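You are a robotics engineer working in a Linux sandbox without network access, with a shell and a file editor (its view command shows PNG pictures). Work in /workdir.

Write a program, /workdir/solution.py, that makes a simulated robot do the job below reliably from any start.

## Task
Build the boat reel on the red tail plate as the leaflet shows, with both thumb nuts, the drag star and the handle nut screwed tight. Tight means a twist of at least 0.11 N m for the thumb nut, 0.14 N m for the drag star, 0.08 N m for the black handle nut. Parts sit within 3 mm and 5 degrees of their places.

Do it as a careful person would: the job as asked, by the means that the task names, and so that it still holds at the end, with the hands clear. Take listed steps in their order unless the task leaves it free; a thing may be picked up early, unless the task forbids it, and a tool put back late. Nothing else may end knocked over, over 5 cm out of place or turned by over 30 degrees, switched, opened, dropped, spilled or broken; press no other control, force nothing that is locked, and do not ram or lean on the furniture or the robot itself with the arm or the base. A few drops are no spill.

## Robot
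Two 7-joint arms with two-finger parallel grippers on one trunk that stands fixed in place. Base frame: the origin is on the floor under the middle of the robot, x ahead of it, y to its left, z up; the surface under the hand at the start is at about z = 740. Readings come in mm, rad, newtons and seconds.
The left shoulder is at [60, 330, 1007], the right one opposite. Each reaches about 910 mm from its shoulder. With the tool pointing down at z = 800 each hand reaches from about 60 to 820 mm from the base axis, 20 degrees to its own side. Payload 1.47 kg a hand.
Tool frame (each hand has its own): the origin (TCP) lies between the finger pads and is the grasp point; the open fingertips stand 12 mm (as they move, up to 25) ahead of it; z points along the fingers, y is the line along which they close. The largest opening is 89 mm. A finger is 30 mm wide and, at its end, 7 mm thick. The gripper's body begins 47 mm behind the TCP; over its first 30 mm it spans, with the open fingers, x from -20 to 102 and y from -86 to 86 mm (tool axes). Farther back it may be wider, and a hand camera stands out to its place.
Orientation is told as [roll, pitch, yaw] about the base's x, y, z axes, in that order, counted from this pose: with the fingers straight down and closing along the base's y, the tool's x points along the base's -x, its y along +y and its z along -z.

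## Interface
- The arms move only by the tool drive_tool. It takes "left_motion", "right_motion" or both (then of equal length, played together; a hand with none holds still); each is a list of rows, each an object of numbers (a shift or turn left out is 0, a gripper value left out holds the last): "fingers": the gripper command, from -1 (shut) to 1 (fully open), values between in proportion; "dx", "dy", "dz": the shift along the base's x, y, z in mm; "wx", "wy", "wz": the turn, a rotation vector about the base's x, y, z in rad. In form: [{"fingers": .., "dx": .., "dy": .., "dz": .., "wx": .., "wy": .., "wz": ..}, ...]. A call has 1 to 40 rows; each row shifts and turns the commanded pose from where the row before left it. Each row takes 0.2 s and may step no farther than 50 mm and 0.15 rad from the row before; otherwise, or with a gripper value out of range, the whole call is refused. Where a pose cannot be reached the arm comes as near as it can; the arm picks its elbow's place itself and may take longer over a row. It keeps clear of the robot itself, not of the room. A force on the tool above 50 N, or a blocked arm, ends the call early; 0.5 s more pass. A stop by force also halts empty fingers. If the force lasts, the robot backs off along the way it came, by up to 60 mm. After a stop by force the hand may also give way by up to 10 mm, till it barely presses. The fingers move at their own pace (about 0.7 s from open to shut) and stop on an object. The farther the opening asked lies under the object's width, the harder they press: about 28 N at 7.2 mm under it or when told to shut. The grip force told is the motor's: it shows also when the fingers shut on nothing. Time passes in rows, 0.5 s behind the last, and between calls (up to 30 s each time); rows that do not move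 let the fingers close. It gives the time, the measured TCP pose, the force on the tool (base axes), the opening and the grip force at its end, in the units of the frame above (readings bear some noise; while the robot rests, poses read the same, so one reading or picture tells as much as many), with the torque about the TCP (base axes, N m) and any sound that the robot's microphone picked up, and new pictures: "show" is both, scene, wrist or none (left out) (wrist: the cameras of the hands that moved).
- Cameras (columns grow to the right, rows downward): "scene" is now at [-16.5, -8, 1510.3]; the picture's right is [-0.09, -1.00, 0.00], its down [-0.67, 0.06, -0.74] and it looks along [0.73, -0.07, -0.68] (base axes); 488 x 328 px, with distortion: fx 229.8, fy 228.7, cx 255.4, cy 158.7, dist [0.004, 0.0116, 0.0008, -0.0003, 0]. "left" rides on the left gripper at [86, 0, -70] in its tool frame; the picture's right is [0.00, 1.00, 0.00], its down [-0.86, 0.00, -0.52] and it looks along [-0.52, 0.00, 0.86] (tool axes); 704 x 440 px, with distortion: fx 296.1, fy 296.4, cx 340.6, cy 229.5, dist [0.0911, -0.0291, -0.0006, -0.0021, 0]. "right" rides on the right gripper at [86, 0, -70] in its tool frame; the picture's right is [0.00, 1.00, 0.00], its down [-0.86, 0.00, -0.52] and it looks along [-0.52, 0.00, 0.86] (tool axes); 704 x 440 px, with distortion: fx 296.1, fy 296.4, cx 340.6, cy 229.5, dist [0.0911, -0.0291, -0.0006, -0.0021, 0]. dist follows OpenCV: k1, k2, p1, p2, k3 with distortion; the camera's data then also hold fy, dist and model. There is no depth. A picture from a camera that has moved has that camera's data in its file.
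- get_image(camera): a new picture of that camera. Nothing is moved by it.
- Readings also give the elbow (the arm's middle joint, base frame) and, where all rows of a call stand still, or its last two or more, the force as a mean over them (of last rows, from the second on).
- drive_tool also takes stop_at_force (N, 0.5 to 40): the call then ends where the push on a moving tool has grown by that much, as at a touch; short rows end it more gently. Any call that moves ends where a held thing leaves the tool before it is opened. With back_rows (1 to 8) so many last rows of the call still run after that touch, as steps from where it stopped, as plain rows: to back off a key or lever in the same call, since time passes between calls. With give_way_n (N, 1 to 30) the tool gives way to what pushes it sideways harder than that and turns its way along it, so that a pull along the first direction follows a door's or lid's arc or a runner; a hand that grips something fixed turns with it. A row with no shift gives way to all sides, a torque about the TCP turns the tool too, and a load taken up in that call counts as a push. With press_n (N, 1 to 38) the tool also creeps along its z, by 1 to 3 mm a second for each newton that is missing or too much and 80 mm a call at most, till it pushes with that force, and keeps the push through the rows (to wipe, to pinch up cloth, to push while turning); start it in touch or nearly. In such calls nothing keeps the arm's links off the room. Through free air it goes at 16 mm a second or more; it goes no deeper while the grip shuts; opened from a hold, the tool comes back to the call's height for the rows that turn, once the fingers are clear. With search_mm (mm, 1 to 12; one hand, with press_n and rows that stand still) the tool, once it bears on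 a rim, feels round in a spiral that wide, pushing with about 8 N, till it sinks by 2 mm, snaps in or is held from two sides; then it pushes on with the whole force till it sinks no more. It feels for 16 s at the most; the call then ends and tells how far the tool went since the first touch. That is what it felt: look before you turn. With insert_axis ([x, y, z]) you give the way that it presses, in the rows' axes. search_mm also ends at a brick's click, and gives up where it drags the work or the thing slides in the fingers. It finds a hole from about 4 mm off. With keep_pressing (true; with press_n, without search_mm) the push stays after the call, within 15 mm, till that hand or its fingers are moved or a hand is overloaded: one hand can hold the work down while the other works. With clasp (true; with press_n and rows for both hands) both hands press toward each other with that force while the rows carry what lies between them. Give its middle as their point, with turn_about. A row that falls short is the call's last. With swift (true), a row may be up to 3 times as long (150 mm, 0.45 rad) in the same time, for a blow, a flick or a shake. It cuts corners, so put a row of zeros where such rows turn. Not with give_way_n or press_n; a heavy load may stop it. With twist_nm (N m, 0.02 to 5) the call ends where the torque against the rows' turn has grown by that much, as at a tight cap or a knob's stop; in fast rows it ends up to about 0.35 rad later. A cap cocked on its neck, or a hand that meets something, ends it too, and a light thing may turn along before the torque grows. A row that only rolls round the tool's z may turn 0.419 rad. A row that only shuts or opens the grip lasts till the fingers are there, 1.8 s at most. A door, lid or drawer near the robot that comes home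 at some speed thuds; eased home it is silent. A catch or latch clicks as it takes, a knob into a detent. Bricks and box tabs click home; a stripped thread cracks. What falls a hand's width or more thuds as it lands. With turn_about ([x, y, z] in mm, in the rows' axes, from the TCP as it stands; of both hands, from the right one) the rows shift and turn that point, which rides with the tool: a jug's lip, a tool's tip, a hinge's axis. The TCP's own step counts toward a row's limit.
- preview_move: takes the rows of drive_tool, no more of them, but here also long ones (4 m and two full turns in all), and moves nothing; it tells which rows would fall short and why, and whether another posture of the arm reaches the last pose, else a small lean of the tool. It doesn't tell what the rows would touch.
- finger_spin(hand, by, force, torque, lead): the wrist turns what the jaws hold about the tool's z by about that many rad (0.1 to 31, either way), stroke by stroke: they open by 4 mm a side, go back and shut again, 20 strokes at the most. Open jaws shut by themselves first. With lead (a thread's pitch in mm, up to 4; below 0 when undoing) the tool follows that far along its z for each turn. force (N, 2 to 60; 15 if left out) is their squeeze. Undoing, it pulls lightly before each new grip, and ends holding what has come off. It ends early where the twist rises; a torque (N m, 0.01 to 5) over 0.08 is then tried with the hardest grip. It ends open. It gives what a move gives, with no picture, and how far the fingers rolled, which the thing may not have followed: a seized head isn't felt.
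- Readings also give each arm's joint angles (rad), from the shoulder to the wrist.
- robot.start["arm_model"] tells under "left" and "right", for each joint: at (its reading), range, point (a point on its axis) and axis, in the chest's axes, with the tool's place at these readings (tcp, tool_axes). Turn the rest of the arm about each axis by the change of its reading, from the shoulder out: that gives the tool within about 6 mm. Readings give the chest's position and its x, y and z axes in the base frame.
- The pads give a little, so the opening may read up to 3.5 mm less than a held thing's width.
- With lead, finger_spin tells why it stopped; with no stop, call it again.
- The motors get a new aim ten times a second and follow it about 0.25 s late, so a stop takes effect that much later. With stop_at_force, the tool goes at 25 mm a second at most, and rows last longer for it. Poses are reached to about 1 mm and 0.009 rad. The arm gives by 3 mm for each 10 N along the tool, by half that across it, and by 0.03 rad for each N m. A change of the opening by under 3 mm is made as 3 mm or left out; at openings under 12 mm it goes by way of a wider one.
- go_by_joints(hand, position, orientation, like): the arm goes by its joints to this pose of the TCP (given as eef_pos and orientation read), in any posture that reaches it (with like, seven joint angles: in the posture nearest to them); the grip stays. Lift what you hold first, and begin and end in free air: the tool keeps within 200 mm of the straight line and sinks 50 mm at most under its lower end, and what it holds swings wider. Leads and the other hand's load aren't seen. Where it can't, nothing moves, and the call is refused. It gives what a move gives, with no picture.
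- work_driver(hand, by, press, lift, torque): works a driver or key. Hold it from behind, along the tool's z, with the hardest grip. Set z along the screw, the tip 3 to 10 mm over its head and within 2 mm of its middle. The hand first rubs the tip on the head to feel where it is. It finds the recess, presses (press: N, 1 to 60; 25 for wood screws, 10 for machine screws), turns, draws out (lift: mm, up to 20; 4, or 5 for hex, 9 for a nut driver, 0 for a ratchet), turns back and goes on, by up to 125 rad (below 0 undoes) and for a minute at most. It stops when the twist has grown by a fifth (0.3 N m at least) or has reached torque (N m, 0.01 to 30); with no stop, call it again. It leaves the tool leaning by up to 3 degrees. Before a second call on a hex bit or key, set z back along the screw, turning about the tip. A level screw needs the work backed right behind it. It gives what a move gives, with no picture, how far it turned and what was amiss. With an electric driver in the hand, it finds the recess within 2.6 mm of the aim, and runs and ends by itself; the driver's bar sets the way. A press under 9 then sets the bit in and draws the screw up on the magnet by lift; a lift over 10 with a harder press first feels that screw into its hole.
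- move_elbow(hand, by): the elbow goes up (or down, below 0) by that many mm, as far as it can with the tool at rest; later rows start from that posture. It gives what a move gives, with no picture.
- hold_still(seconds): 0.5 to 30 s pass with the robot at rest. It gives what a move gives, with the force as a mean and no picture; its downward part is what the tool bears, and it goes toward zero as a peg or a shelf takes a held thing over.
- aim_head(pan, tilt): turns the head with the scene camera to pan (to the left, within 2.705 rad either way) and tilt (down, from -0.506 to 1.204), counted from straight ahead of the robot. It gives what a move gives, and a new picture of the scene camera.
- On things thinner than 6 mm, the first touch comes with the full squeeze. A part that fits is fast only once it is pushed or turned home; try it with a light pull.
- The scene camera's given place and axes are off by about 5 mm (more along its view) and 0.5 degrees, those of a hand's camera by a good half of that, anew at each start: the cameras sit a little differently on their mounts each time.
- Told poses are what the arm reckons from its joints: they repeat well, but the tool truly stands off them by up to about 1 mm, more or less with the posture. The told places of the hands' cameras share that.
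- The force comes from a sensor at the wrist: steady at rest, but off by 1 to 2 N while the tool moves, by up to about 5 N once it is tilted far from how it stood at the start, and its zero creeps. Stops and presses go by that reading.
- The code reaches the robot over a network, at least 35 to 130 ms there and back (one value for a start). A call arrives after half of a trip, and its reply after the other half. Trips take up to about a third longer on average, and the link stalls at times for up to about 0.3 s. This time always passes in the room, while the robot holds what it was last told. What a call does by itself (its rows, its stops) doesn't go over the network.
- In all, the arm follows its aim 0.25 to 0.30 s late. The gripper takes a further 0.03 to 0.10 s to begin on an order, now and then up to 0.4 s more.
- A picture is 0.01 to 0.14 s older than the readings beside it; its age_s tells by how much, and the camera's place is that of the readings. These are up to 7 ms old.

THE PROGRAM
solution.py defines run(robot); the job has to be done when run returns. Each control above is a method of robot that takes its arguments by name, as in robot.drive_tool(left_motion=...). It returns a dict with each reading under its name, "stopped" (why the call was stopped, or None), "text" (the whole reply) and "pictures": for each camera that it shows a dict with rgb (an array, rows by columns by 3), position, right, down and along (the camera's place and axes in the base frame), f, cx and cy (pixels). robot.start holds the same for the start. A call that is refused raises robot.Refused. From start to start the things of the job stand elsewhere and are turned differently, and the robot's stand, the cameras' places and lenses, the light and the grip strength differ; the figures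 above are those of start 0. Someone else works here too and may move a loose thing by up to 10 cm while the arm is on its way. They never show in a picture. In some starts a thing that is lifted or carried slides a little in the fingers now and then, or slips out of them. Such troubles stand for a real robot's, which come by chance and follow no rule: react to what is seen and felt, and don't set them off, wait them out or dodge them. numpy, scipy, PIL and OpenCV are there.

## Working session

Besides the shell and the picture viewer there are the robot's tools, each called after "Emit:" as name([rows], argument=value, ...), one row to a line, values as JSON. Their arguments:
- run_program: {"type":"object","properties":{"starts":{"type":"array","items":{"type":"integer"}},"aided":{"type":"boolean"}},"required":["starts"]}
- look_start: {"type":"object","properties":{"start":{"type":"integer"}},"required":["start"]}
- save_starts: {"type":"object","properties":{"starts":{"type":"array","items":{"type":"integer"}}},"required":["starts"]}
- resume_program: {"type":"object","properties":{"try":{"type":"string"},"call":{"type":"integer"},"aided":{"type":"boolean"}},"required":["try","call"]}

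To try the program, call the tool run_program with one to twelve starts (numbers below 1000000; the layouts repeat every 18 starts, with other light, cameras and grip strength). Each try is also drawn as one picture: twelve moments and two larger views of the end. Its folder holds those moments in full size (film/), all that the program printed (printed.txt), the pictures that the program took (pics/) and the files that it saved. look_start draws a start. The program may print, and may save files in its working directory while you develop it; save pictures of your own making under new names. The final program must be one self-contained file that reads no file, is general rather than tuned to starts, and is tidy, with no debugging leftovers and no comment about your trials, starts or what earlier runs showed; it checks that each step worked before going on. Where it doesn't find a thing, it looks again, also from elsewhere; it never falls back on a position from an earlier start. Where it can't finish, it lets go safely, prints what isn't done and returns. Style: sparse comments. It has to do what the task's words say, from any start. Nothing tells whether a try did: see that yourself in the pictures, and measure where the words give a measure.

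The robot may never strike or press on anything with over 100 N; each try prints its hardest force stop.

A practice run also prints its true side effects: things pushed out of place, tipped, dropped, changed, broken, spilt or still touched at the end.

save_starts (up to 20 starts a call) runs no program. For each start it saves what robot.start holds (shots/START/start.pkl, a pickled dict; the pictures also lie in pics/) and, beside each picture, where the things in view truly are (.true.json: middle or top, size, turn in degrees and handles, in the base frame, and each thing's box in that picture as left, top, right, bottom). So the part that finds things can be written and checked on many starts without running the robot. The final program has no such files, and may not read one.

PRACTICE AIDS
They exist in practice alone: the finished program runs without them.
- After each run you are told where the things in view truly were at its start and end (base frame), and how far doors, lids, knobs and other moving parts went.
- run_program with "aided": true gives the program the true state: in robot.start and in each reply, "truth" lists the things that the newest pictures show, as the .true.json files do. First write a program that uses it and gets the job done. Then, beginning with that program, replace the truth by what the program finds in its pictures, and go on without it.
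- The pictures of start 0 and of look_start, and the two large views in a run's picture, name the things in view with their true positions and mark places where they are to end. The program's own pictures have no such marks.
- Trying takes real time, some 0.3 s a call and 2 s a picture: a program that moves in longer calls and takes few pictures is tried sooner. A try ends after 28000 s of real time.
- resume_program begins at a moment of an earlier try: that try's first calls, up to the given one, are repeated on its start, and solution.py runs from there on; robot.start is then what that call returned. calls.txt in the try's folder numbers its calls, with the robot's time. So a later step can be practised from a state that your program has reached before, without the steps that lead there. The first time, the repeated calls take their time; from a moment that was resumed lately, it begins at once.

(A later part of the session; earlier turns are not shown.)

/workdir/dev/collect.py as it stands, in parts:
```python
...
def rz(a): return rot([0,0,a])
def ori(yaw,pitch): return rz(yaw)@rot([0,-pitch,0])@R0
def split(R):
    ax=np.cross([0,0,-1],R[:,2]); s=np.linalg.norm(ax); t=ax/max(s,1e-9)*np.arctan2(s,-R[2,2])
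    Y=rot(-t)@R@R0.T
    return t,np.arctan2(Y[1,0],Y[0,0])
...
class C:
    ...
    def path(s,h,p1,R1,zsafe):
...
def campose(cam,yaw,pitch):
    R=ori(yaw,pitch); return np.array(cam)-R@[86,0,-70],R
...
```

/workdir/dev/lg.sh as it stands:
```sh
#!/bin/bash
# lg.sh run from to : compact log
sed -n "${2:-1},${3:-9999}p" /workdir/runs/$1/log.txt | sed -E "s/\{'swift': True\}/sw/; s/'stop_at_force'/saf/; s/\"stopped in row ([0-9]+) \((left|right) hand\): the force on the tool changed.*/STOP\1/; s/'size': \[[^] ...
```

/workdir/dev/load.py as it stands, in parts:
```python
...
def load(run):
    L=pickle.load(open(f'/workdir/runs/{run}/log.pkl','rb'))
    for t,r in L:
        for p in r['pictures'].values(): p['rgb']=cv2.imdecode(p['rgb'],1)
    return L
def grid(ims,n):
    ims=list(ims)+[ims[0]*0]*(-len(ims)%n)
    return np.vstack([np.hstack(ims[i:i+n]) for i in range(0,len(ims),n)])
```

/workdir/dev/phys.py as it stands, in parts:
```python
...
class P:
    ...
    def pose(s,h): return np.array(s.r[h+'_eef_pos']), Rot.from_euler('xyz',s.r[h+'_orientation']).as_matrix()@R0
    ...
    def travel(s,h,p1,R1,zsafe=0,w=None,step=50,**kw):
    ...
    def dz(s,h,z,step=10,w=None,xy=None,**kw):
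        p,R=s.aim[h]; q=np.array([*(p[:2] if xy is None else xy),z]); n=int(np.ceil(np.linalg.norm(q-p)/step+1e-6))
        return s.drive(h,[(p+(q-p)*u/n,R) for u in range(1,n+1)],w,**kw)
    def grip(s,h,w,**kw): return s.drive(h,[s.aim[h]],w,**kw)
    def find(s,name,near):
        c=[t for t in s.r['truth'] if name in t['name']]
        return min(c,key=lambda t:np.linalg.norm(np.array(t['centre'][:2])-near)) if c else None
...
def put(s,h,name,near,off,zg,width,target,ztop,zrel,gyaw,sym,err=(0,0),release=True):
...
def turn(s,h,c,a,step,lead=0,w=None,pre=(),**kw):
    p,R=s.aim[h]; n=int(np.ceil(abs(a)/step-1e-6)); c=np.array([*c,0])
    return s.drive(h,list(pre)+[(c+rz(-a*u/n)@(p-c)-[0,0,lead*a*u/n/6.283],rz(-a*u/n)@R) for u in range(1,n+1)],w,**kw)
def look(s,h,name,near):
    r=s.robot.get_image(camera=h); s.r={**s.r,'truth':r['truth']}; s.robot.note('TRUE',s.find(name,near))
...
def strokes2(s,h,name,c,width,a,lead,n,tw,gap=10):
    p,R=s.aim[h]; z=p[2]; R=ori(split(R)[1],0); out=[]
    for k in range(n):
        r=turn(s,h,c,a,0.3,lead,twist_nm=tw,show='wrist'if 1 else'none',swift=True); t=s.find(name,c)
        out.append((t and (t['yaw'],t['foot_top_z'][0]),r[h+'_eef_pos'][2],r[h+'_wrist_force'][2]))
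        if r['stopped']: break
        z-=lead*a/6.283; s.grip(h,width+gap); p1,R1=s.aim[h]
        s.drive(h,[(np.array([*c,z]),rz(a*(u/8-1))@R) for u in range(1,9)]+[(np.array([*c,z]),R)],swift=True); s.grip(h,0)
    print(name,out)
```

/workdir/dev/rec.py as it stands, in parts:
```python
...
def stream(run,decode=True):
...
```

View /workdir/runs/015_start10/film.png

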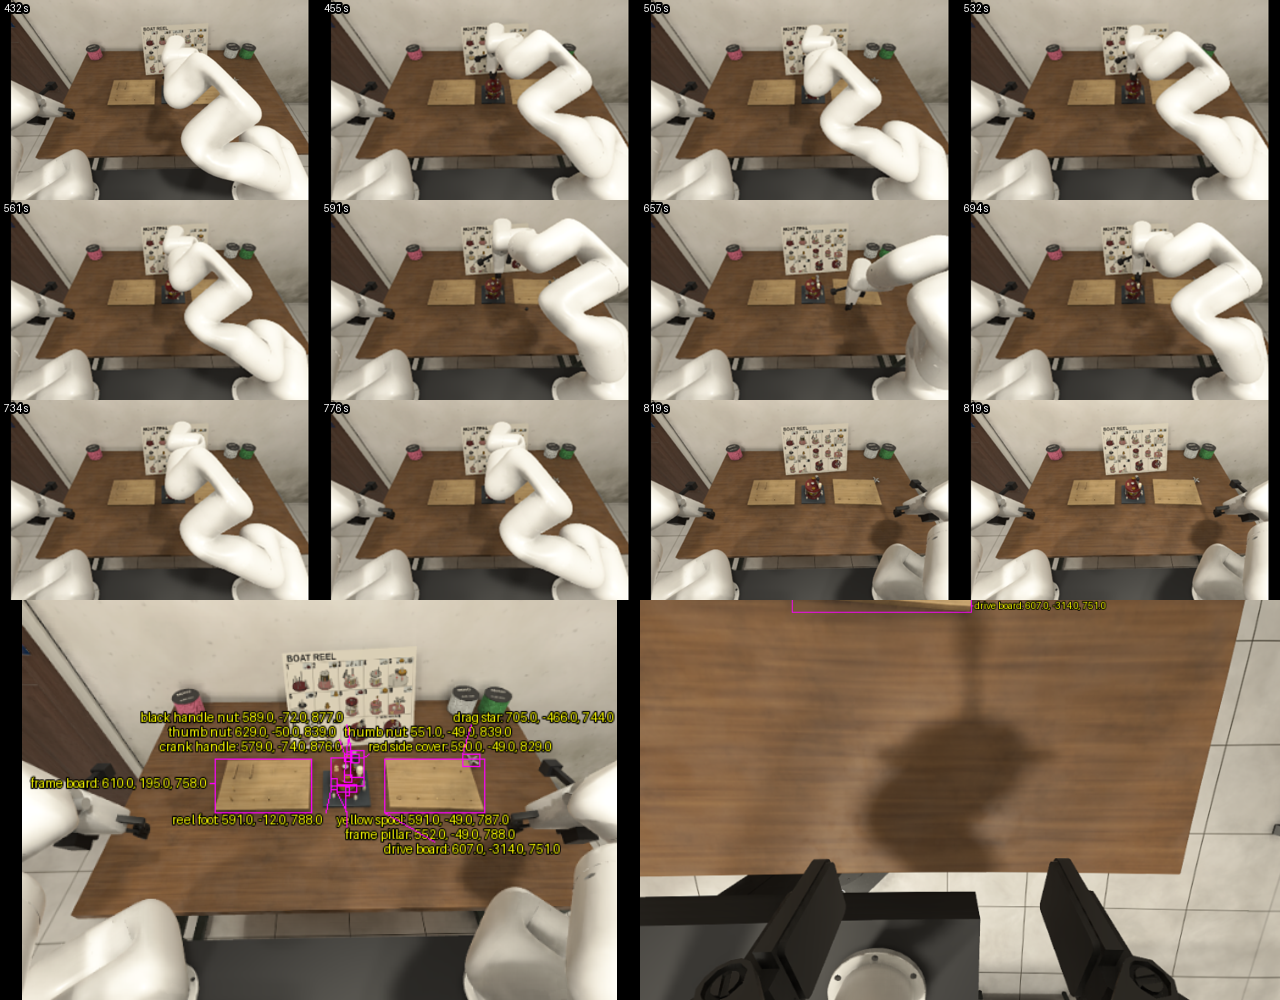

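```bash
cd /workdir; cat > /tmp/h.py <<'E'
import sys; sys.path.insert(0,'/workdir/dev')
from rec import stream
last={}
for t,r in stream(sys.argv[1],False):
    o=[]
    for x in r.get('truth',[]):
        if any(k in x['name'] for k in sys.argv[2:]) and x['centre'][2]>800 and r['pictures']:
            k=x['name'][:7]+('+' if x['centre'][0]>610 else '-'); v=(x['yaw'],x['tilt'],x['foot_top_z'][0])
            if last.get(k)!=v: o.append((k,*v)); last[k]=v
    if o: print(r['call'][0],r.get('t'),t,o)
E
python /tmp/h.py 015_start10 thumb crank cover; python /tmp/h.py 013_start10 thumb | tail -12
```

```text
251 588.2 star [('red sid-', -92.0, 0, 814.0), ('thumb n-', -134.0, 0, 834.0), ('thumb n+', -70.0, 0, 834.0)]
256 596.6 star [('thumb n-', -133.0, 0, 834.0), ('thumb n+', -67.0, 0, 834.0)]
260 603.5 star [('thumb n+', -65.0, 0, 834.0)]
263 607.3 star [('thumb n-', -132.0, 0, 834.0), ('thumb n+', -63.0, 0, 834.0)]
266 614.6 star [('thumb n-', -131.0, 0, 834.0), ('thumb n+', -56.0, 0, 834.0)]
269 622.2 star [('thumb n-', -130.0, 0, 834.0), ('thumb n+', -43.0, 0, 834.0)]
272 629.5 star [('thumb n-', -129.0, 0, 834.0), ('thumb n+', -38.0, 0, 834.0)]
281 646.8 crank [('crank h-', -90.0, 1, 885.0)]
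284 651.9 crank [('crank h-', -90.0, 2, 857.0)]
295 672.1 handle_nut [('red sid-', -92.0, 1, 814.0), ('crank h-', -90.0, 3, 857.0), ('thumb n-', -129.0, 1, 834.0)]
299 681.1 handle_nut [('red sid-', -92.0, 0, 814.0), ('crank h-', -90.0, 2, 857.0), ('thumb n-', -129.0, 0, 834.0)]
319 725.8 handle_nut [('crank h-', -90.0, 3, 857.0)]
323 733.7 handle_nut [('crank h-', -90.0, 2, 857.0)]
327 742.2 handle_nut [('red sid-', -91.0, 0, 814.0), ('crank h-', -90.0, 3, 857.0)]
343 776.2 handle_nut [('crank h-', -89.0, 2, 857.0)]
347 784.5 handle_nut [('crank h-', -81.0, 1, 858.0), ('thumb n-', -128.0, 0, 834.0)]
349 786.3 handle_nut [('thumb n+', -37.0, 0, 834.0)]
369 807.6 handle_nut [('red sid-', -92.0, 0, 814.0), ('thumb n-', -129.0, 0, 834.0), ('thumb n+', -38.0, 0, 834.0)]
166 None thumb_nut [('thumb n-', -133.0, 0, 834.0), ('thumb n+', 124.0, 0, 838.0)]
171 None thumb_nut [('thumb n+', -48.0, 0, 837.0)]
176 None thumb_nut [('thumb n+', 140.0, 0, 837.0)]
181 None thumb_nut [('thumb n-', -134.0, 0, 834.0), ('thumb n+', -32.0, 0, 836.0)]
186 None thumb_nut [('thumb n-', -133.0, 0, 834.0), ('thumb n+', 156.0, 0, 836.0)]
191 None thumb_nut [('thumb n+', -16.0, 0, 836.0)]
196 None thumb_nut [('thumb n+', 173.0, 0, 835.0)]
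201 None thumb_nut [('thumb n+', 1.0, 0, 835.0)]
206 None thumb_nut [('thumb n+', -172.0, 0, 835.0)]
211 None thumb_nut [('thumb n+', 17.0, 0, 834.0)]
216 None thumb_nut [('thumb n+', -28.0, 0, 834.0)]
241 None thumb_nut [('thumb n-', -134.0, 0, 834.0), ('thumb n+', -70.0, 0, 834.0)]
```

```bash
cd /workdir; dev/lg.sh 015_start10 17 31 215 | cut -c1-170; dev/lg.sh 015_start10 100 116 190 | cut -c1-190 | tail -9
```

```text
259 602.0 star   r[589.9 -72.8 903.9|0 0 -1.566] F[0.0 -0.1 1.5] M[-0.06 -0.06 0.01] w0.0 g18 
260 603.5 star  {'twist_nm': 0.08, 'swift': True} r[589.5 -73.0 903.9|0 0 -2.213] F[0.6 0.2 0.8] M[-0.09 -0.02 0.00] w0.0 g18 ['stopped in row 3 (right hand): the held th
261 604.9 star   r[589.2 -72.9 903.6|0 0 -2.213] F[-0.2 0.2 -0.3] M[-0.03 -0.03 0.01] w61.9 g0 
262 606.1 star   r[589.3 -73.0 903.9|0 0 -2.213] F[0.0 -0.2 0.6] M[-0.04 -0.04 0.01] w0.0 g18 
263 607.3 star  {'twist_nm': 0.1} r[589.9 -73.1 904.1|0 0 -2.405] F[-0.3 0.5 -0.9] M[-0.09 -0.05 0.00] w0.0 g18 ['stopped in row 4 (right hand): the held thing left the t
264 608.8 star   r[590.0 -73.3 903.9|0 0 -2.405] F[-0.3 0.3 -0.7] M[-0.05 -0.05 0.01] w61.9 g0 
265 610.0 star   r[590.0 -73.3 903.9|0 0 -2.405] F[-0.3 0.4 -0.5] M[-0.06 -0.04 0.01] w0.0 g18 
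266 614.6 star  {'twist_nm': 0.14} r[589.6 -73.2 903.9|0 0 2.883] F[0.0 0.4 -0.4] M[-0.08 0.00 0.00] w0.0 g18 
267 616.1 star   r[589.6 -73.3 904.0|0 0 2.876] F[-0.3 0.3 -0.3] M[-0.05 -0.04 0.00] w61.9 g0 
268 617.5 star   r[589.6 -73.4 903.9|0 0 2.876] F[-0.2 0.4 -0.4] M[-0.08 -0.04 0.01] w0.0 g19 
269 622.2 star  {'twist_nm': 0.18} r[589.7 -73.1 904.0|0 0 1.885] F[-0.4 0.5 -0.2] M[-0.09 -0.07 0.01] w0.0 g18 
270 623.4 star   r[589.7 -73.1 904.1|0 0 1.885] F[-0.3 0.6 -0.6] M[-0.10 -0.05 0.01] w61.9 g0 
271 624.8 star   r[589.7 -73.1 904.2|0 0 1.885] F[-0.4 0.6 -0.6] M[-0.10 -0.07 0.01] w0.0 g19 
272 629.5 star  {'twist_nm': 0.22} r[589.9 -72.8 904.2|0 0 0.883] F[0.0 0.5 -0.3] M[-0.08 -0.01 0.00] w0.0 g19 
273 630.9 star   r[589.9 -73.2 904.3|0 0 0.883] F[0.0 0.4 -0.3] M[-0.07 0.00 0.00] w66.1 g0 
347 784.5 handle_nut  {'twist_nm': 0.06, 'swift': True} r[589.8 -73.5 897.7|0 0 1.609] F[-0.9 0.3 -0.8] M[-0.10 -0.05 -0.13] w17.9 g24 ['stopped in row 11 (right hand): the torque grew by th
348 785.3 handle_nut   r[589.8 -73.4 897.7|0 0 1.611] F[-0.4 -0.6 -0.7] M[-0.11 -0.04 -0.10] w17.9 g24 
349 786.3 handle_nut  {'twist_nm': 0.08} r[589.8 -73.0 897.8|0 0 1.597] F[0.3 0.5 -0.7] M[-0.14 -0.06 -0.11] w17.9 g24 ['stopped in row 3 (right hand): the torque grew by the amount asked; t
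350 787.4 handle_nut   r[589.8 -73.0 897.8|0 0 1.606] F[-0.3 0.5 -0.5] M[-0.09 -0.05 0.01] w27.2 g0 
351 788.4 handle_nut  sw r[589.6 -73.8 897.6|0 0 1.614] F[-0.4 0.7 -0.6] M[-0.10 -0.07 0.01] w27.2 g0 
352 789.4 handle_nut   r[589.6 -73.8 897.6|0 0 1.614] F[0.0 0.7 -0.7] M[-0.08 -0.06 0.02] w17.9 g24 
353 790.4 handle_nut  {'twist_nm': 0.1} r[589.6 -73.7 897.6|0 0 1.600] F[-0.2 1.0 -0.5] M[-0.09 -0.05 -0.14] w17.9 g24 ['stopped in row 2 (right hand): the torque grew by the amount asked; t
354 791.4 handle_nut   r[589.6 -73.7 897.6|0 0 1.600] F[-0.3 0.5 -0.5] M[-0.08 -0.04 0.01] w27.2 g0 
355 792.4 handle_nut  sw r[589.6 -73.7 897.6|0 0 1.610] F[-0.4 0.8 -0.7] M[-0.11 -0.06 0.01] w27.2 g0 
```

```bash
cd /workdir
python - <<'E'
import sys,pickle,numpy as np; sys.path.insert(0,'dev')
from rec import stream
s=pickle.load(open('shots/0/start.pkl','rb'))
for h in('left','right'):
    m=s['arm_model'][h]; print(h,{k:(v if k!='joints' else '') for k,v in m.items()} if isinstance(m,dict) else m)
    for j in m['joints']: print('  ',j)
for run,a,b in(('013_start10',145,166),('015_start10',243,252)):
  for t,r in stream(run,False):
    if 't' in r and a<=r['call'][0]<=b and (r['call'][2].get('swift') or r['call'][0]==a): print(r['call'][0],r['right_eef_pos'],r['right_orientation'][2],r['right_joint angles'],r['right_elbow'])
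print([r['text'] for t,r in stream('015_start10',False) if r['call'][0]==246][0][-700:])
E
```

```text
left {'at': [0.62518, -0.45605, -0.27838, 2.16281, -0.12235, 1.42314, -2.74837], 'range': [[-3.05433, 3.05433], [-2.02458, 2.05949], [-3.05433, 3.05433], [-0.05236, 3.15905], [-3.05433, 3.05433], [-1.65806, 3.10669], [-3.05433, 3.05433]], 'point': [[60.0, 330.0, 0.0], [60.0, 330.0, 0.0], [-44.6, 405.5, 263.1], [0.6, 390.7, 285.3], [327.7, 265.5, 310.1], [327.7, 265.5, 310.1], [397.7, 236.5, 212.9]], 'axis': [[0.0, 0.0, -1.0], [0.5853, 0.8108, 0.0], [0.3571, -0.2577, -0.8978], [0.3626, 0.924, -0.121], [-0.9136, 0.3781, 0.1497], [0.3824, 0.924, -0.0003], [0.0025, -0.0007, 1.0]], 'slides': [False, False, False, False, False, False, False], 'tcp': [397.3, 236.6, 63.1], 'tool_axes': [[-1.0, -0.0009, 0.0025], [-0.0009, 1.0, 0.0007], [-0.0025, 0.0007, -1.0]]}Traceback (most recent call last):
  File "<stdin>", line 6, in <module>
KeyError: 'joints'
```

```bash
cd /workdir; python - <<'E'
import sys,pickle,numpy as np; sys.path.insert(0,'dev')
from rec import stream
s=pickle.load(open('shots/0/start.pkl','rb')); print(s['arm_model']['right'])
for run,a,b in(('013_start10',145,164),('015_start10',243,252)):
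  for t,r in stream(run,False):
    if 't' in r and a<=r['call'][0]<=b and (r['call'][2].get('swift') or r['call'][0]==a): print(r['call'][0],r['right_eef_pos'],r['right_orientation'][2],r['right_joint angles'],r['right_elbow'])
print([r['text'] for t,r in stream('015_start10',False) if r['call'][0]==246][0][-600:])
E
```

```text
{'at': [0.8203, -0.14661, -0.32009, 2.09928, -0.04957, 1.18229, -2.61991], 'range': [[-3.05433, 3.05433], [-2.02458, 2.05949], [-3.05433, 3.05433], [-0.05236, 3.15905], [-3.05433, 3.05433], [-1.65806, 3.10669], [-3.05433, 3.05433]], 'point': [[60.0, -330.0, 0.0], [60.0, -330.0, 0.0], [30.8, -361.3, 289.9], [76.5, -336.5, 297.1], [378.5, -167.1, 238.9], [378.5, -167.1, 238.9], [444.4, -129.2, 141.9]], 'axis': [[0.0, 0.0, 1.0], [-0.7313, 0.682, 0.0], [-0.0997, -0.1069, 0.9893], [-0.482, 0.875, 0.046], [0.802, 0.4617, -0.3791], [-0.4989, 0.8667, 0.0001], [-0.0003, -0.0001, -1.0]], 'slides': [False, False, False, False, False, False, False], 'tcp': [444.3, -129.2, -7.9], 'tool_axes': [[-1.0, -0.0006, 0.0003], [-0.0006, 1.0, -0.0001], [-0.0003, -0.0001, -1.0]]}
145 [551.4, -49.8, 862.8] 2.532 [-1.658, -0.927, 1.85, 1.724, 0.934, 1.251, 0.567] [132.1, -92.0, 1171.0]
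147 [582.0, -481.0, 880.4] -3.136 [-2.447, -0.702, 1.946, 1.824, 0.726, 1.14, -0.761] [248.0, -237.1, 1217.9]
148 [582.3, -480.8, 795.7] -1.941 [-2.656, -0.684, 2.276, 1.894, 0.667, 0.883, -1.918] [266.0, -266.9, 1213.1]
152 [628.5, -49.9, 875.7] -1.942 [-2.126, -0.813, 2.309, 1.381, 0.616, 1.21, -1.073] [218.2, -148.9, 1183.1]
155 [628.9, -50.2, 865.3] 1.34 [-1.958, -1.073, 1.904, 1.349, 1.002, 1.393, 1.773] [206.1, -102.9, 1130.9]
158 [628.3, -50.4, 864.9] -1.937 [-2.136, -0.817, 2.335, 1.393, 0.604, 1.183, -1.072] [219.9, -149.1, 1181.0]
160 [629.0, -49.6, 865.0] 1.346 [-1.965, -1.061, 1.925, 1.349, 0.986, 1.382, 1.775] [207.2, -105.0, 1134.0]
163 [628.8, -49.9, 866.2] -1.932 [-2.133, -0.82, 2.327, 1.389, 0.613, 1.189, -1.08] [220.1, -148.1, 1180.1]
243 [627.0, -48.2, 935.8] 2.368 [-1.998, -0.937, 1.943, 1.26, 0.855, 1.468, 0.817] [207.0, -125.0, 1165.0]
244 [704.3, -462.3, 879.2] -3.137 [-2.772, -1.004, 2.105, 1.183, 0.827, 1.372, -0.583] [320.1, -278.1, 1142.2]
245 [704.5, -460.4, 880.4] 3.138 [-2.784, -0.988, 2.135, 1.183, 0.806, 1.367, -0.565] [318.8, -280.9, 1145.0]
246 [702.8, -459.4, 800.3] -0.466 [-3.061, -0.867, 2.728, 1.312, 0.363, 1.037, -3.063] [315.2, -330.0, 1160.1]
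247 [702.8, -458.1, 800.4] -0.457 [-3.053, -0.866, 2.723, 1.318, 0.356, 1.031, -3.065] [315.0, -329.0, 1160.0]
251 [589.2, -72.7, 920.8] -1.571 [-2.073, -0.565, 2.353, 1.581, 0.424, 1.175, -1.382] [183.0, -182.9, 1234.9]
252 [589.1, -72.9, 921.9] -1.569 [-2.073, -0.564, 2.351, 1.58, 0.424, 1.176, -1.382] [183.0, -184.0, 1234.9]
002, 0.0, -0.466]
right_wrist_force: [-0.2, 0.3, -0.3]
right_wrist_torque: [-0.05, -0.04, 0.01]
right_gripper_width: 70.3
right_gripper_force: 0.1
right_joint angles: [-3.061, -0.867, 2.728, 1.312, 0.363, 1.037, -3.063]
right_elbow: [315.2, -330.0, 1160.1]
right hand out of reach, approached as far as the arm can: row 10 (row 10: joint 1, 7 at its end (1 is at the shoulder); short by 7.0 mm and 0.227 rad)
right joints allow a turn about the tool's z of: [6.283, 0.0]
chest position: [0.1, 0.0, 1007.1]
chest axes: [[1.0, 0.0, 0.0], [0.0, 1.0, 0.0], [0.0, 0.0, 1.0]]
head pan, tilt: [-0.012, 0.89]
```

```bash
cd /workdir; python - <<'E'
import sys,pickle,numpy as np; sys.path.insert(0,'dev')
from rec import stream
for t,r in stream('011_start10',False):
    if 't' in r and r['call'][2].get('swift') and 'right_motion' in r['call'][2]: print(r['call'][0],np.round(r['right_eef_pos']),r['right_orientation'][2],np.round(r['right_joint angles'],2),np.round(r['right_elbow']))
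for s in (1,2,4,5,7,8,9,14,17):
    L=pickle.load(open(f'runs/007_start{s}/log.pkl','rb'))
    print(s,[np.abs([r[h+'_joint angles'] for t,r in L]).max(0)[[0,2,4]].round(1).tolist() for h in('left','right')])
E
```

```text
2 [ 318. -420.  948.] 3.137 [-2.74  1.28  2.42  2.87 -0.76  1.2   0.25] [-175. -468. 1128.]
80 [ 542. -190.  880.] -3.14 [-1.95 -0.36  2.16  2.03  0.36  0.94  0.02] [ 148. -226. 1271.]
81 [ 542. -189.  808.] -1.571 [-2.27 -0.41  2.53  2.09  0.35  0.74 -1.53] [ 184. -230. 1259.]
82 [ 541. -191.  807.] -1.572 [-2.26 -0.4   2.53  2.11  0.35  0.72 -1.53] [ 182. -231. 1260.]
86 [590. -72. 907.] -1.569 [-2.22 -0.53  2.55  1.6   0.31  1.12 -1.31] [ 195. -200. 1238.]
91 [ 694. -330.  880.] 3.14 [-2.58 -0.82  2.3   1.37  0.62  1.23 -0.33] [ 282. -238. 1183.]
92 [ 694. -330.  818.] -1.574 [-2.68 -0.83  2.49  1.43  0.54  1.06 -1.86] [ 293. -249. 1174.]
96 [590. -72. 920.] -1.567 [-2.13 -0.55  2.43  1.57  0.38  1.17 -1.35] [ 188. -190. 1236.]
97 [590. -72. 918.] -1.576 [-2.13 -0.55  2.43  1.58  0.38  1.16 -1.35] [ 188. -190. 1236.]
102 [ 635. -199.  880.] 3.138 [-2.18 -0.71  2.18  1.62  0.63  1.15 -0.15] [ 219. -179. 1209.]
103 [ 613. -202.  826.] -3.002 [-2.15 -0.72  2.22  1.77  0.67  1.   -0.34] [ 214. -172. 1207.]
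107 [590. -72. 932.] -1.575 [-2.11 -0.54  2.4   1.56  0.39  1.19 -1.35] [ 185. -190. 1238.]
112 [ 561. -347.  880.] 3.141 [-2.12 -0.46  1.98  2.03  0.52  0.99 -0.4 ] [ 179. -227. 1260.]
113 [ 560. -346.  880.] -3.142 [-2.11 -0.46  1.97  2.03  0.51  0.98 -0.4 ] [ 178. -227. 1260.]
114 [ 560. -346.  806.] -3.141 [-2.23 -0.6   2.13  2.08  0.69  0.85 -0.51] [ 210. -209. 1234.]
118 [551. -50. 876.] 3.142 [-1.81 -0.65  2.14  1.75  0.61  1.09  0.13] [ 150. -146. 1223.]
1 [[0.9, 1.0, 1.0], [1.1, 0.9, 0.8]]
2 [[0.7, 0.8, 0.8], [1.0, 1.3, 1.2]]
4 [[0.8, 0.8, 0.8], [1.4, 0.9, 0.9]]
5 [[1.9, 1.9, 0.9], [1.6, 1.1, 0.7]]
7 [[1.1, 0.8, 0.8], [1.8, 1.4, 0.7]]
8 [[1.4, 1.6, 0.7], [2.7, 2.7, 1.3]]
9 [[1.1, 0.5, 0.6], [1.4, 0.7, 0.7]]
14 [[2.8, 2.5, 1.2], [1.5, 1.0, 0.7]]
17 [[0.9, 1.0, 1.0], [1.1, 1.3, 1.4]]
```

```bash
cd /workdir; cat > solution.py <<'E'
import sys; sys.path.insert(0,'/workdir/dev')
from phys import *
def run(robot):
    s=P(robot,243); h='right'; pi=np.pi; c=J+[-0.5,-22.5]
    s.aim={h:s.pose(h) for h in('left','right')}
    s.travel(h,[560,-450,960],ori(pi,0),940); print(s.r['right_joint angles'],s.r['t'])
    s.r=r=s.robot.go_by_joints(hand=h,position=[560,-450,960],orientation=[0,0,pi],like=[-0.23,0.2,0,1.8,0,1.2,-0.2]); s.aim[h]=s.pose(h)
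    print(r['right_joint angles'],r['t'],r['right_eef_pos'],r['text'].split('head pan')[1].split('\n')[1:])
    for m in ([dict(dx=100)],[dict(dx=100),dict(dx=200)]):
        q=s.robot.preview_move(right_motion=m); print(list(q),q['text'][-400:])
    dzz=put(s,h,'star',[704,-461],(0,2.3),1.5,54,(-0.5,-22.5),879,0,np.radians(198),0,release=False)
    s.travel(h,s.aim[h][0],ori(pi+1.5,0))
    s.dz(h,845+dzz,1.5,stop_at_force=4,show='wrist'); look(s,h,'star',c)
    strokes2(s,h,'star',c,54,pi,1.0,24,0.06)
    for tw in (0.1,0.14,0.18,0.22):
        s.grip(h,62); s.grip(h,0); y0=s.r[h+'_orientation'][2]; r=turn(s,h,c,1.0,0.05,twist_nm=tw,show='wrist'); print(tw,'%.2f'%((y0-r[h+'_orientation'][2])%6.283),bool(r['stopped']),s.find('star',c)['yaw'],s.find('tail',c)['yaw'])
    s.grip(h,66); s.dz(h,945,20)
    put(s,h,'crank',[645,-395],(11,0),2,15.5,(-0.5,-22.5),879,859,pi,0)
    dzz=put(s,h,'handle nut',[477,-237],(0,0),2,18,(-0.5,-22.5),879,0,pi+1.4,1,release=False)
    s.dz(h,868+dzz,1,stop_at_force=4,show='wrist'); look(s,h,'handle nut',c)
    strokes2(s,h,'handle nut',c,18,pi,1.0,13,0.06)
    p,R=s.aim[h]
    for k in range(8):
        r=turn(s,h,c,0.4,0.05,twist_nm=0.13,show='wrist'); print(r[h+'_orientation'][2],bool(r['stopped']),s.find('handle nut',c)['yaw'],s.find('crank',c)['yaw'])
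        if r['stopped']: break
    s.grip(h,28); s.dz(h,960,20)
    for yaw in (pi-1.8,pi,pi+1.8):
        s.travel(h,*campose(np.array([*J,850])-170*(rz(yaw)@[0.55,0,-0.83]),yaw,0.05),960,w=89,show='wrist')
    s.travel(h,[560,-450,960],ori(pi,0),980)
E
python - <<'E'
s=open('/workdir/dev/phys.py').read()
s=s.replace("r=turn(s,h,c,a,0.3,lead,twist_nm=tw,show='wrist'if 1 else'none',swift=True); t=s.find(name,c)","r=turn(s,h,c,a,0.3,lead,twist_nm=tw,show='wrist' if k%3==0 else 'none',swift=True); t=s.find(name,c) if k%3==0 else None")
open('/workdir/dev/phys.py','w').write(s)
E
```

```text
(no output)
```

Emit:
resume_program(try="013_start10", call=243, aided=true)

```text
start 10: the program ran to its end; ended at 898 s after 162 calls; force stops 0; side effects: none; picture: runs/016_start10/film.png
truly, at the start (base frame, mm): yellow spool middle [443.0, 51.0, 761.0], turned 59.0 degrees; frame pillar middle [498.0, 349.0, 762.0], turned 126.0 degrees; frame pillar middle [473.0, 296.0, 762.0], turned 140.0 degrees; reel foot middle [622.0, 140.0, 774.0], turned -149.0 degrees; bridge plate middle [656.0, 270.0, 794.0], turned -90.0 degrees; steel pinion middle [429.0, 125.0, 746.0], turned 166.0 degrees; brass main gear middle [666.0, 404.0, 744.0], turned -28.0 degrees; black drag washer middle [542.0, -190.0, 760.0], turned -90.0 degrees; brass spacer middle [693.0, -330.0, 762.0], turned -31.0 degrees; red side cover middle [635.0, -199.0, 767.0], turned -172.0 degrees; crank handle middle [645.0, -395.0, 769.0], turned -90.0 degrees; thumb nut middle [560.0, -346.0, 757.0], turned -79.0 degrees; thumb nut middle [582.0, -481.0, 745.0], turned -81.0 degrees; drag star middle [704.0, -461.0, 744.0], turned -14.0 degrees; black handle nut middle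 [477.0, -237.0, 748.0], turned -173.0 degrees; drive board middle [610.0, -295.0, 751.0], turned -90.0 degrees
truly, at the end (base frame, mm): yellow spool middle [590.0, -49.0, 787.0], turned 59.0 degrees; frame pillar middle [551.0, -49.0, 788.0], turned 146.0 degrees; reel foot middle [590.0, -12.0, 788.0], turned -90.0 degrees; red side cover middle [589.0, -49.0, 829.0], turned -91.0 degrees; crank handle middle [578.0, -72.0, 876.0], turned -91.0 degrees; thumb nut middle [551.0, -49.0, 839.0], turned -133.0 degrees; drag star middle [591.0, -73.0, 851.0], turned -15.0 degrees; black handle nut middle [589.0, -72.0, 877.0], turned -177.0 degrees; drive board middle [610.0, -295.0, 751.0], turned -90.0 degrees; frame board middle [610.0, 195.0, 758.0], turned -90.0 degrees; tail plate middle [590.0, -55.0, 797.0], turned -90.0 degrees
[-2.229, -0.51, 1.782, 1.841, 0.527, 1.236, -0.616] 574.0
[-0.251, 0.155, 0.016, 1.873, -0.002, 1.117, -0.234] 577.0 [559.5, -449.9, 959.6] []
['stopped', 'text', 'every row is in reach', 'truth', 'pictures'] every row is in reach
['stopped', 'text', 'right hand would fall short', 'truth', 'pictures'] right hand would fall short: row 2 (row 2: the arm is stretched; short by 117.0 mm and 0.0 rad; no clear posture reaches the last pose from here)
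star [((158.0, 853.0), 877.7, -2.4), (None, 877.7, 0.3), (None, 876.7, -0.7), ((-21.0, 851.0), 876.2, -0.4), (None, 876.6, 0.1), (None, 875.3, -0.4), ((159.0, 849.0), 875.1, -0.4), (None, 874.1, -0.4), (None, 874.2, -0.2), ((-21.0, 848.0), 873.2, -0.3), (None, 873.7, -0.1), (None, 872.5, -0.4)]
0.1 0.05 True -2.0 -91.0
0.14 0.08 True -7.0 -91.0
0.18 0.07 True -11.0 -91.0
0.22 0.06 True -15.0 -90.0
handle nut [((8.0, 878.0), 906.3, -0.6), (None, 907.2, 0.4), (None, 905.9, 1.3), ((-173.0, 875.0), 905.2, 0.0), (None, 905.6, 0.3), (None, 905.0, 0.0), ((6.0, 873.0), 903.8, 0.1), (None, 903.7, -0.4), (None, 903.7, -0.1), ((-174.0, 872.0), 903.0, 0.3), (None, 902.4, -0.7), (None, 901.4, -0.2), ((6.0, 870.0), 902.0, -0.1)]
-2.134 False -17.0 -91.0
-2.534 False -40.0 -91.0
-2.936 False -63.0 -91.0
2.948 False -86.0 -91.0
2.548 False -109.0 -91.0
2.154 False -131.0 -91.0
1.752 False -154.0 -91.0
1.349 False -177.0 -91.0
```

```bash
cd /workdir; python /tmp/h.py 016_start10 thumb crank | cut -c1-150; dev/lg.sh 016_start10 1 400 170 | grep -E "STOP|stopped|left the|saf" | cut -c1-200; python - <<'E'
import sys; sys.path.insert(0,'dev')
from rec import stream; from load import grid; import cv2
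L=[(t,r) for t,r in stream('011_start10')+stream('016_start10') if r['pictures'] and r['call'][1]!='start']
ims=[]
seen=set()
for t,r in L:
    h=list(r['pictures'])[0]
    if r[h+'_gripper_force']>10 if 't' in r else 0:
        p=r[h+'_eef_pos']
        if abs(p[0]-590)<45 and abs(p[1]+50)<45 and t not in seen:
            seen.add(t); ims.append(r['pictures'][h]['rgb'][60:440,150:530,::-1])
cv2.imwrite('v/a.png',grid(ims,4)); print(seen)
E
```

```text
254 591.4 star [('thumb n-', -134.0, 0, 834.0), ('thumb n+', -70.0, 0, 834.0)]
259 603.2 star [('thumb n-', -133.0, 0, 834.0)]
312 711.5 star [('thumb n+', -69.0, 0, 834.0)]
315 715.3 star [('thumb n-', -132.0, 0, 834.0)]
325 733.3 crank [('crank h-', -90.0, 0, 886.0)]
328 738.4 crank [('crank h-', -90.0, 2, 857.0), ('thumb n-', -133.0, 0, 834.0)]
337 755.6 handle_nut [('thumb n-', -132.0, 0, 834.0)]
339 759.4 handle_nut [('crank h-', -91.0, 2, 857.0), ('thumb n-', -133.0, 0, 834.0)]
351 784.4 handle_nut [('crank h-', -90.0, 2, 857.0)]
375 836.2 handle_nut [('crank h-', -91.0, 2, 857.0)]
251 584.1 star  {saf: 6} r[701.6 -460.6 764.1|0 0 -1.503] F[-0.2 0.5 -0.4] M[-0.09 -0.04 0.01] w70.3 g0 
255 593.5 star  {saf: 5} r[588.9 -72.7 899.3|0 0 -2.827] F[-0.1 0.1 -0.8] M[-0.02 -0.02 0.01] w54.0 g24 
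257 599.0 star  {saf: 4} r[589.8 -73.2 877.9|0 0 -1.648] F[2.2 0.5 -0.2] M[-0.07 0.00 -0.01] w54.0 g24 [STOP16
303 700.1 star  {'twist_nm': 0.06, 'swift': True} r[590.5 -74.0 872.5|0 0 1.881] F[-0.2 0.6 -0.4] M[-0.11 0.02 -0.08] w54.0 g24 ['stopped in row 11 (right hand): the torq
306 703.9 star  {'twist_nm': 0.1} r[590.4 -74.0 872.7|0 0 1.826] F[0.1 0.5 -0.3] M[-0.11 0.01 -0.11] w54.0 g24 ['stopped in row 3 (right hand): the torque grew by the amo
309 707.7 star  {'twist_nm': 0.14} r[590.3 -74.1 872.9|0 0 1.751] F[-0.1 0.7 -0.4] M[-0.11 -0.03 -0.15] w54.0 g24 ['stopped in row 3 (right hand): the torque grew by the 
312 711.5 star  {'twist_nm': 0.18} r[590.0 -74.1 873.0|0 0 1.690] F[-0.2 1.1 -0.8] M[-0.12 0.00 -0.08] w54.0 g24 ['stopped in row 3 (right hand): the torque grew by the a
315 715.3 star  {'twist_nm': 0.22} r[590.0 -74.0 873.2|0 0 1.625] F[0.1 0.8 -0.6] M[-0.09 -0.01 -0.22] w54.0 g24 ['stopped in row 3 (right hand): the torque grew by the a
322 726.8 crank  {saf: 6} r[656.3 -395.3 779.4|0 0 3.138] F[0.0 0.6 -0.6] M[-0.09 0.00 0.00] w31.6 g0 
326 735.9 crank  {saf: 5} r[589.8 -72.7 899.6|0 0 3.140] F[2.6 0.9 0.1] M[-0.12 -0.07 0.00] w16.0 g23 
327 737.4 crank  {saf: 6} r[590.1 -72.8 886.9|0 0 3.140] F[1.1 1.1 -1.1] M[-0.13 -0.07 0.01] w16.0 g24 
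332 745.7 handle_nut  {saf: 6} r[476.8 -237.0 767.0|0 0 -1.744] F[0.0 0.7 -0.5] M[-0.11 -0.01 0.01] w33.9 g0 
336 754.3 handle_nut  {saf: 5} r[589.4 -72.7 905.9|0 0 -1.738] F[-0.9 -2.0 -0.4] M[-0.09 -0.01 0.01] w18.5 g24 
337 755.6 handle_nut  {saf: 4} r[589.5 -71.1 907.2|0 0 -1.738] F[-0.2 0.4 -0.4] M[-0.08 -0.03 0.00] w18.5 g24 [STOP4
{'star', 'pillar', 'washer', 'bridge', 'foot', 'cover', 'main_gear', 'spool', 'crank', 'pinion', 'handle_nut', 'spacer', 'thumb_nut'}
```

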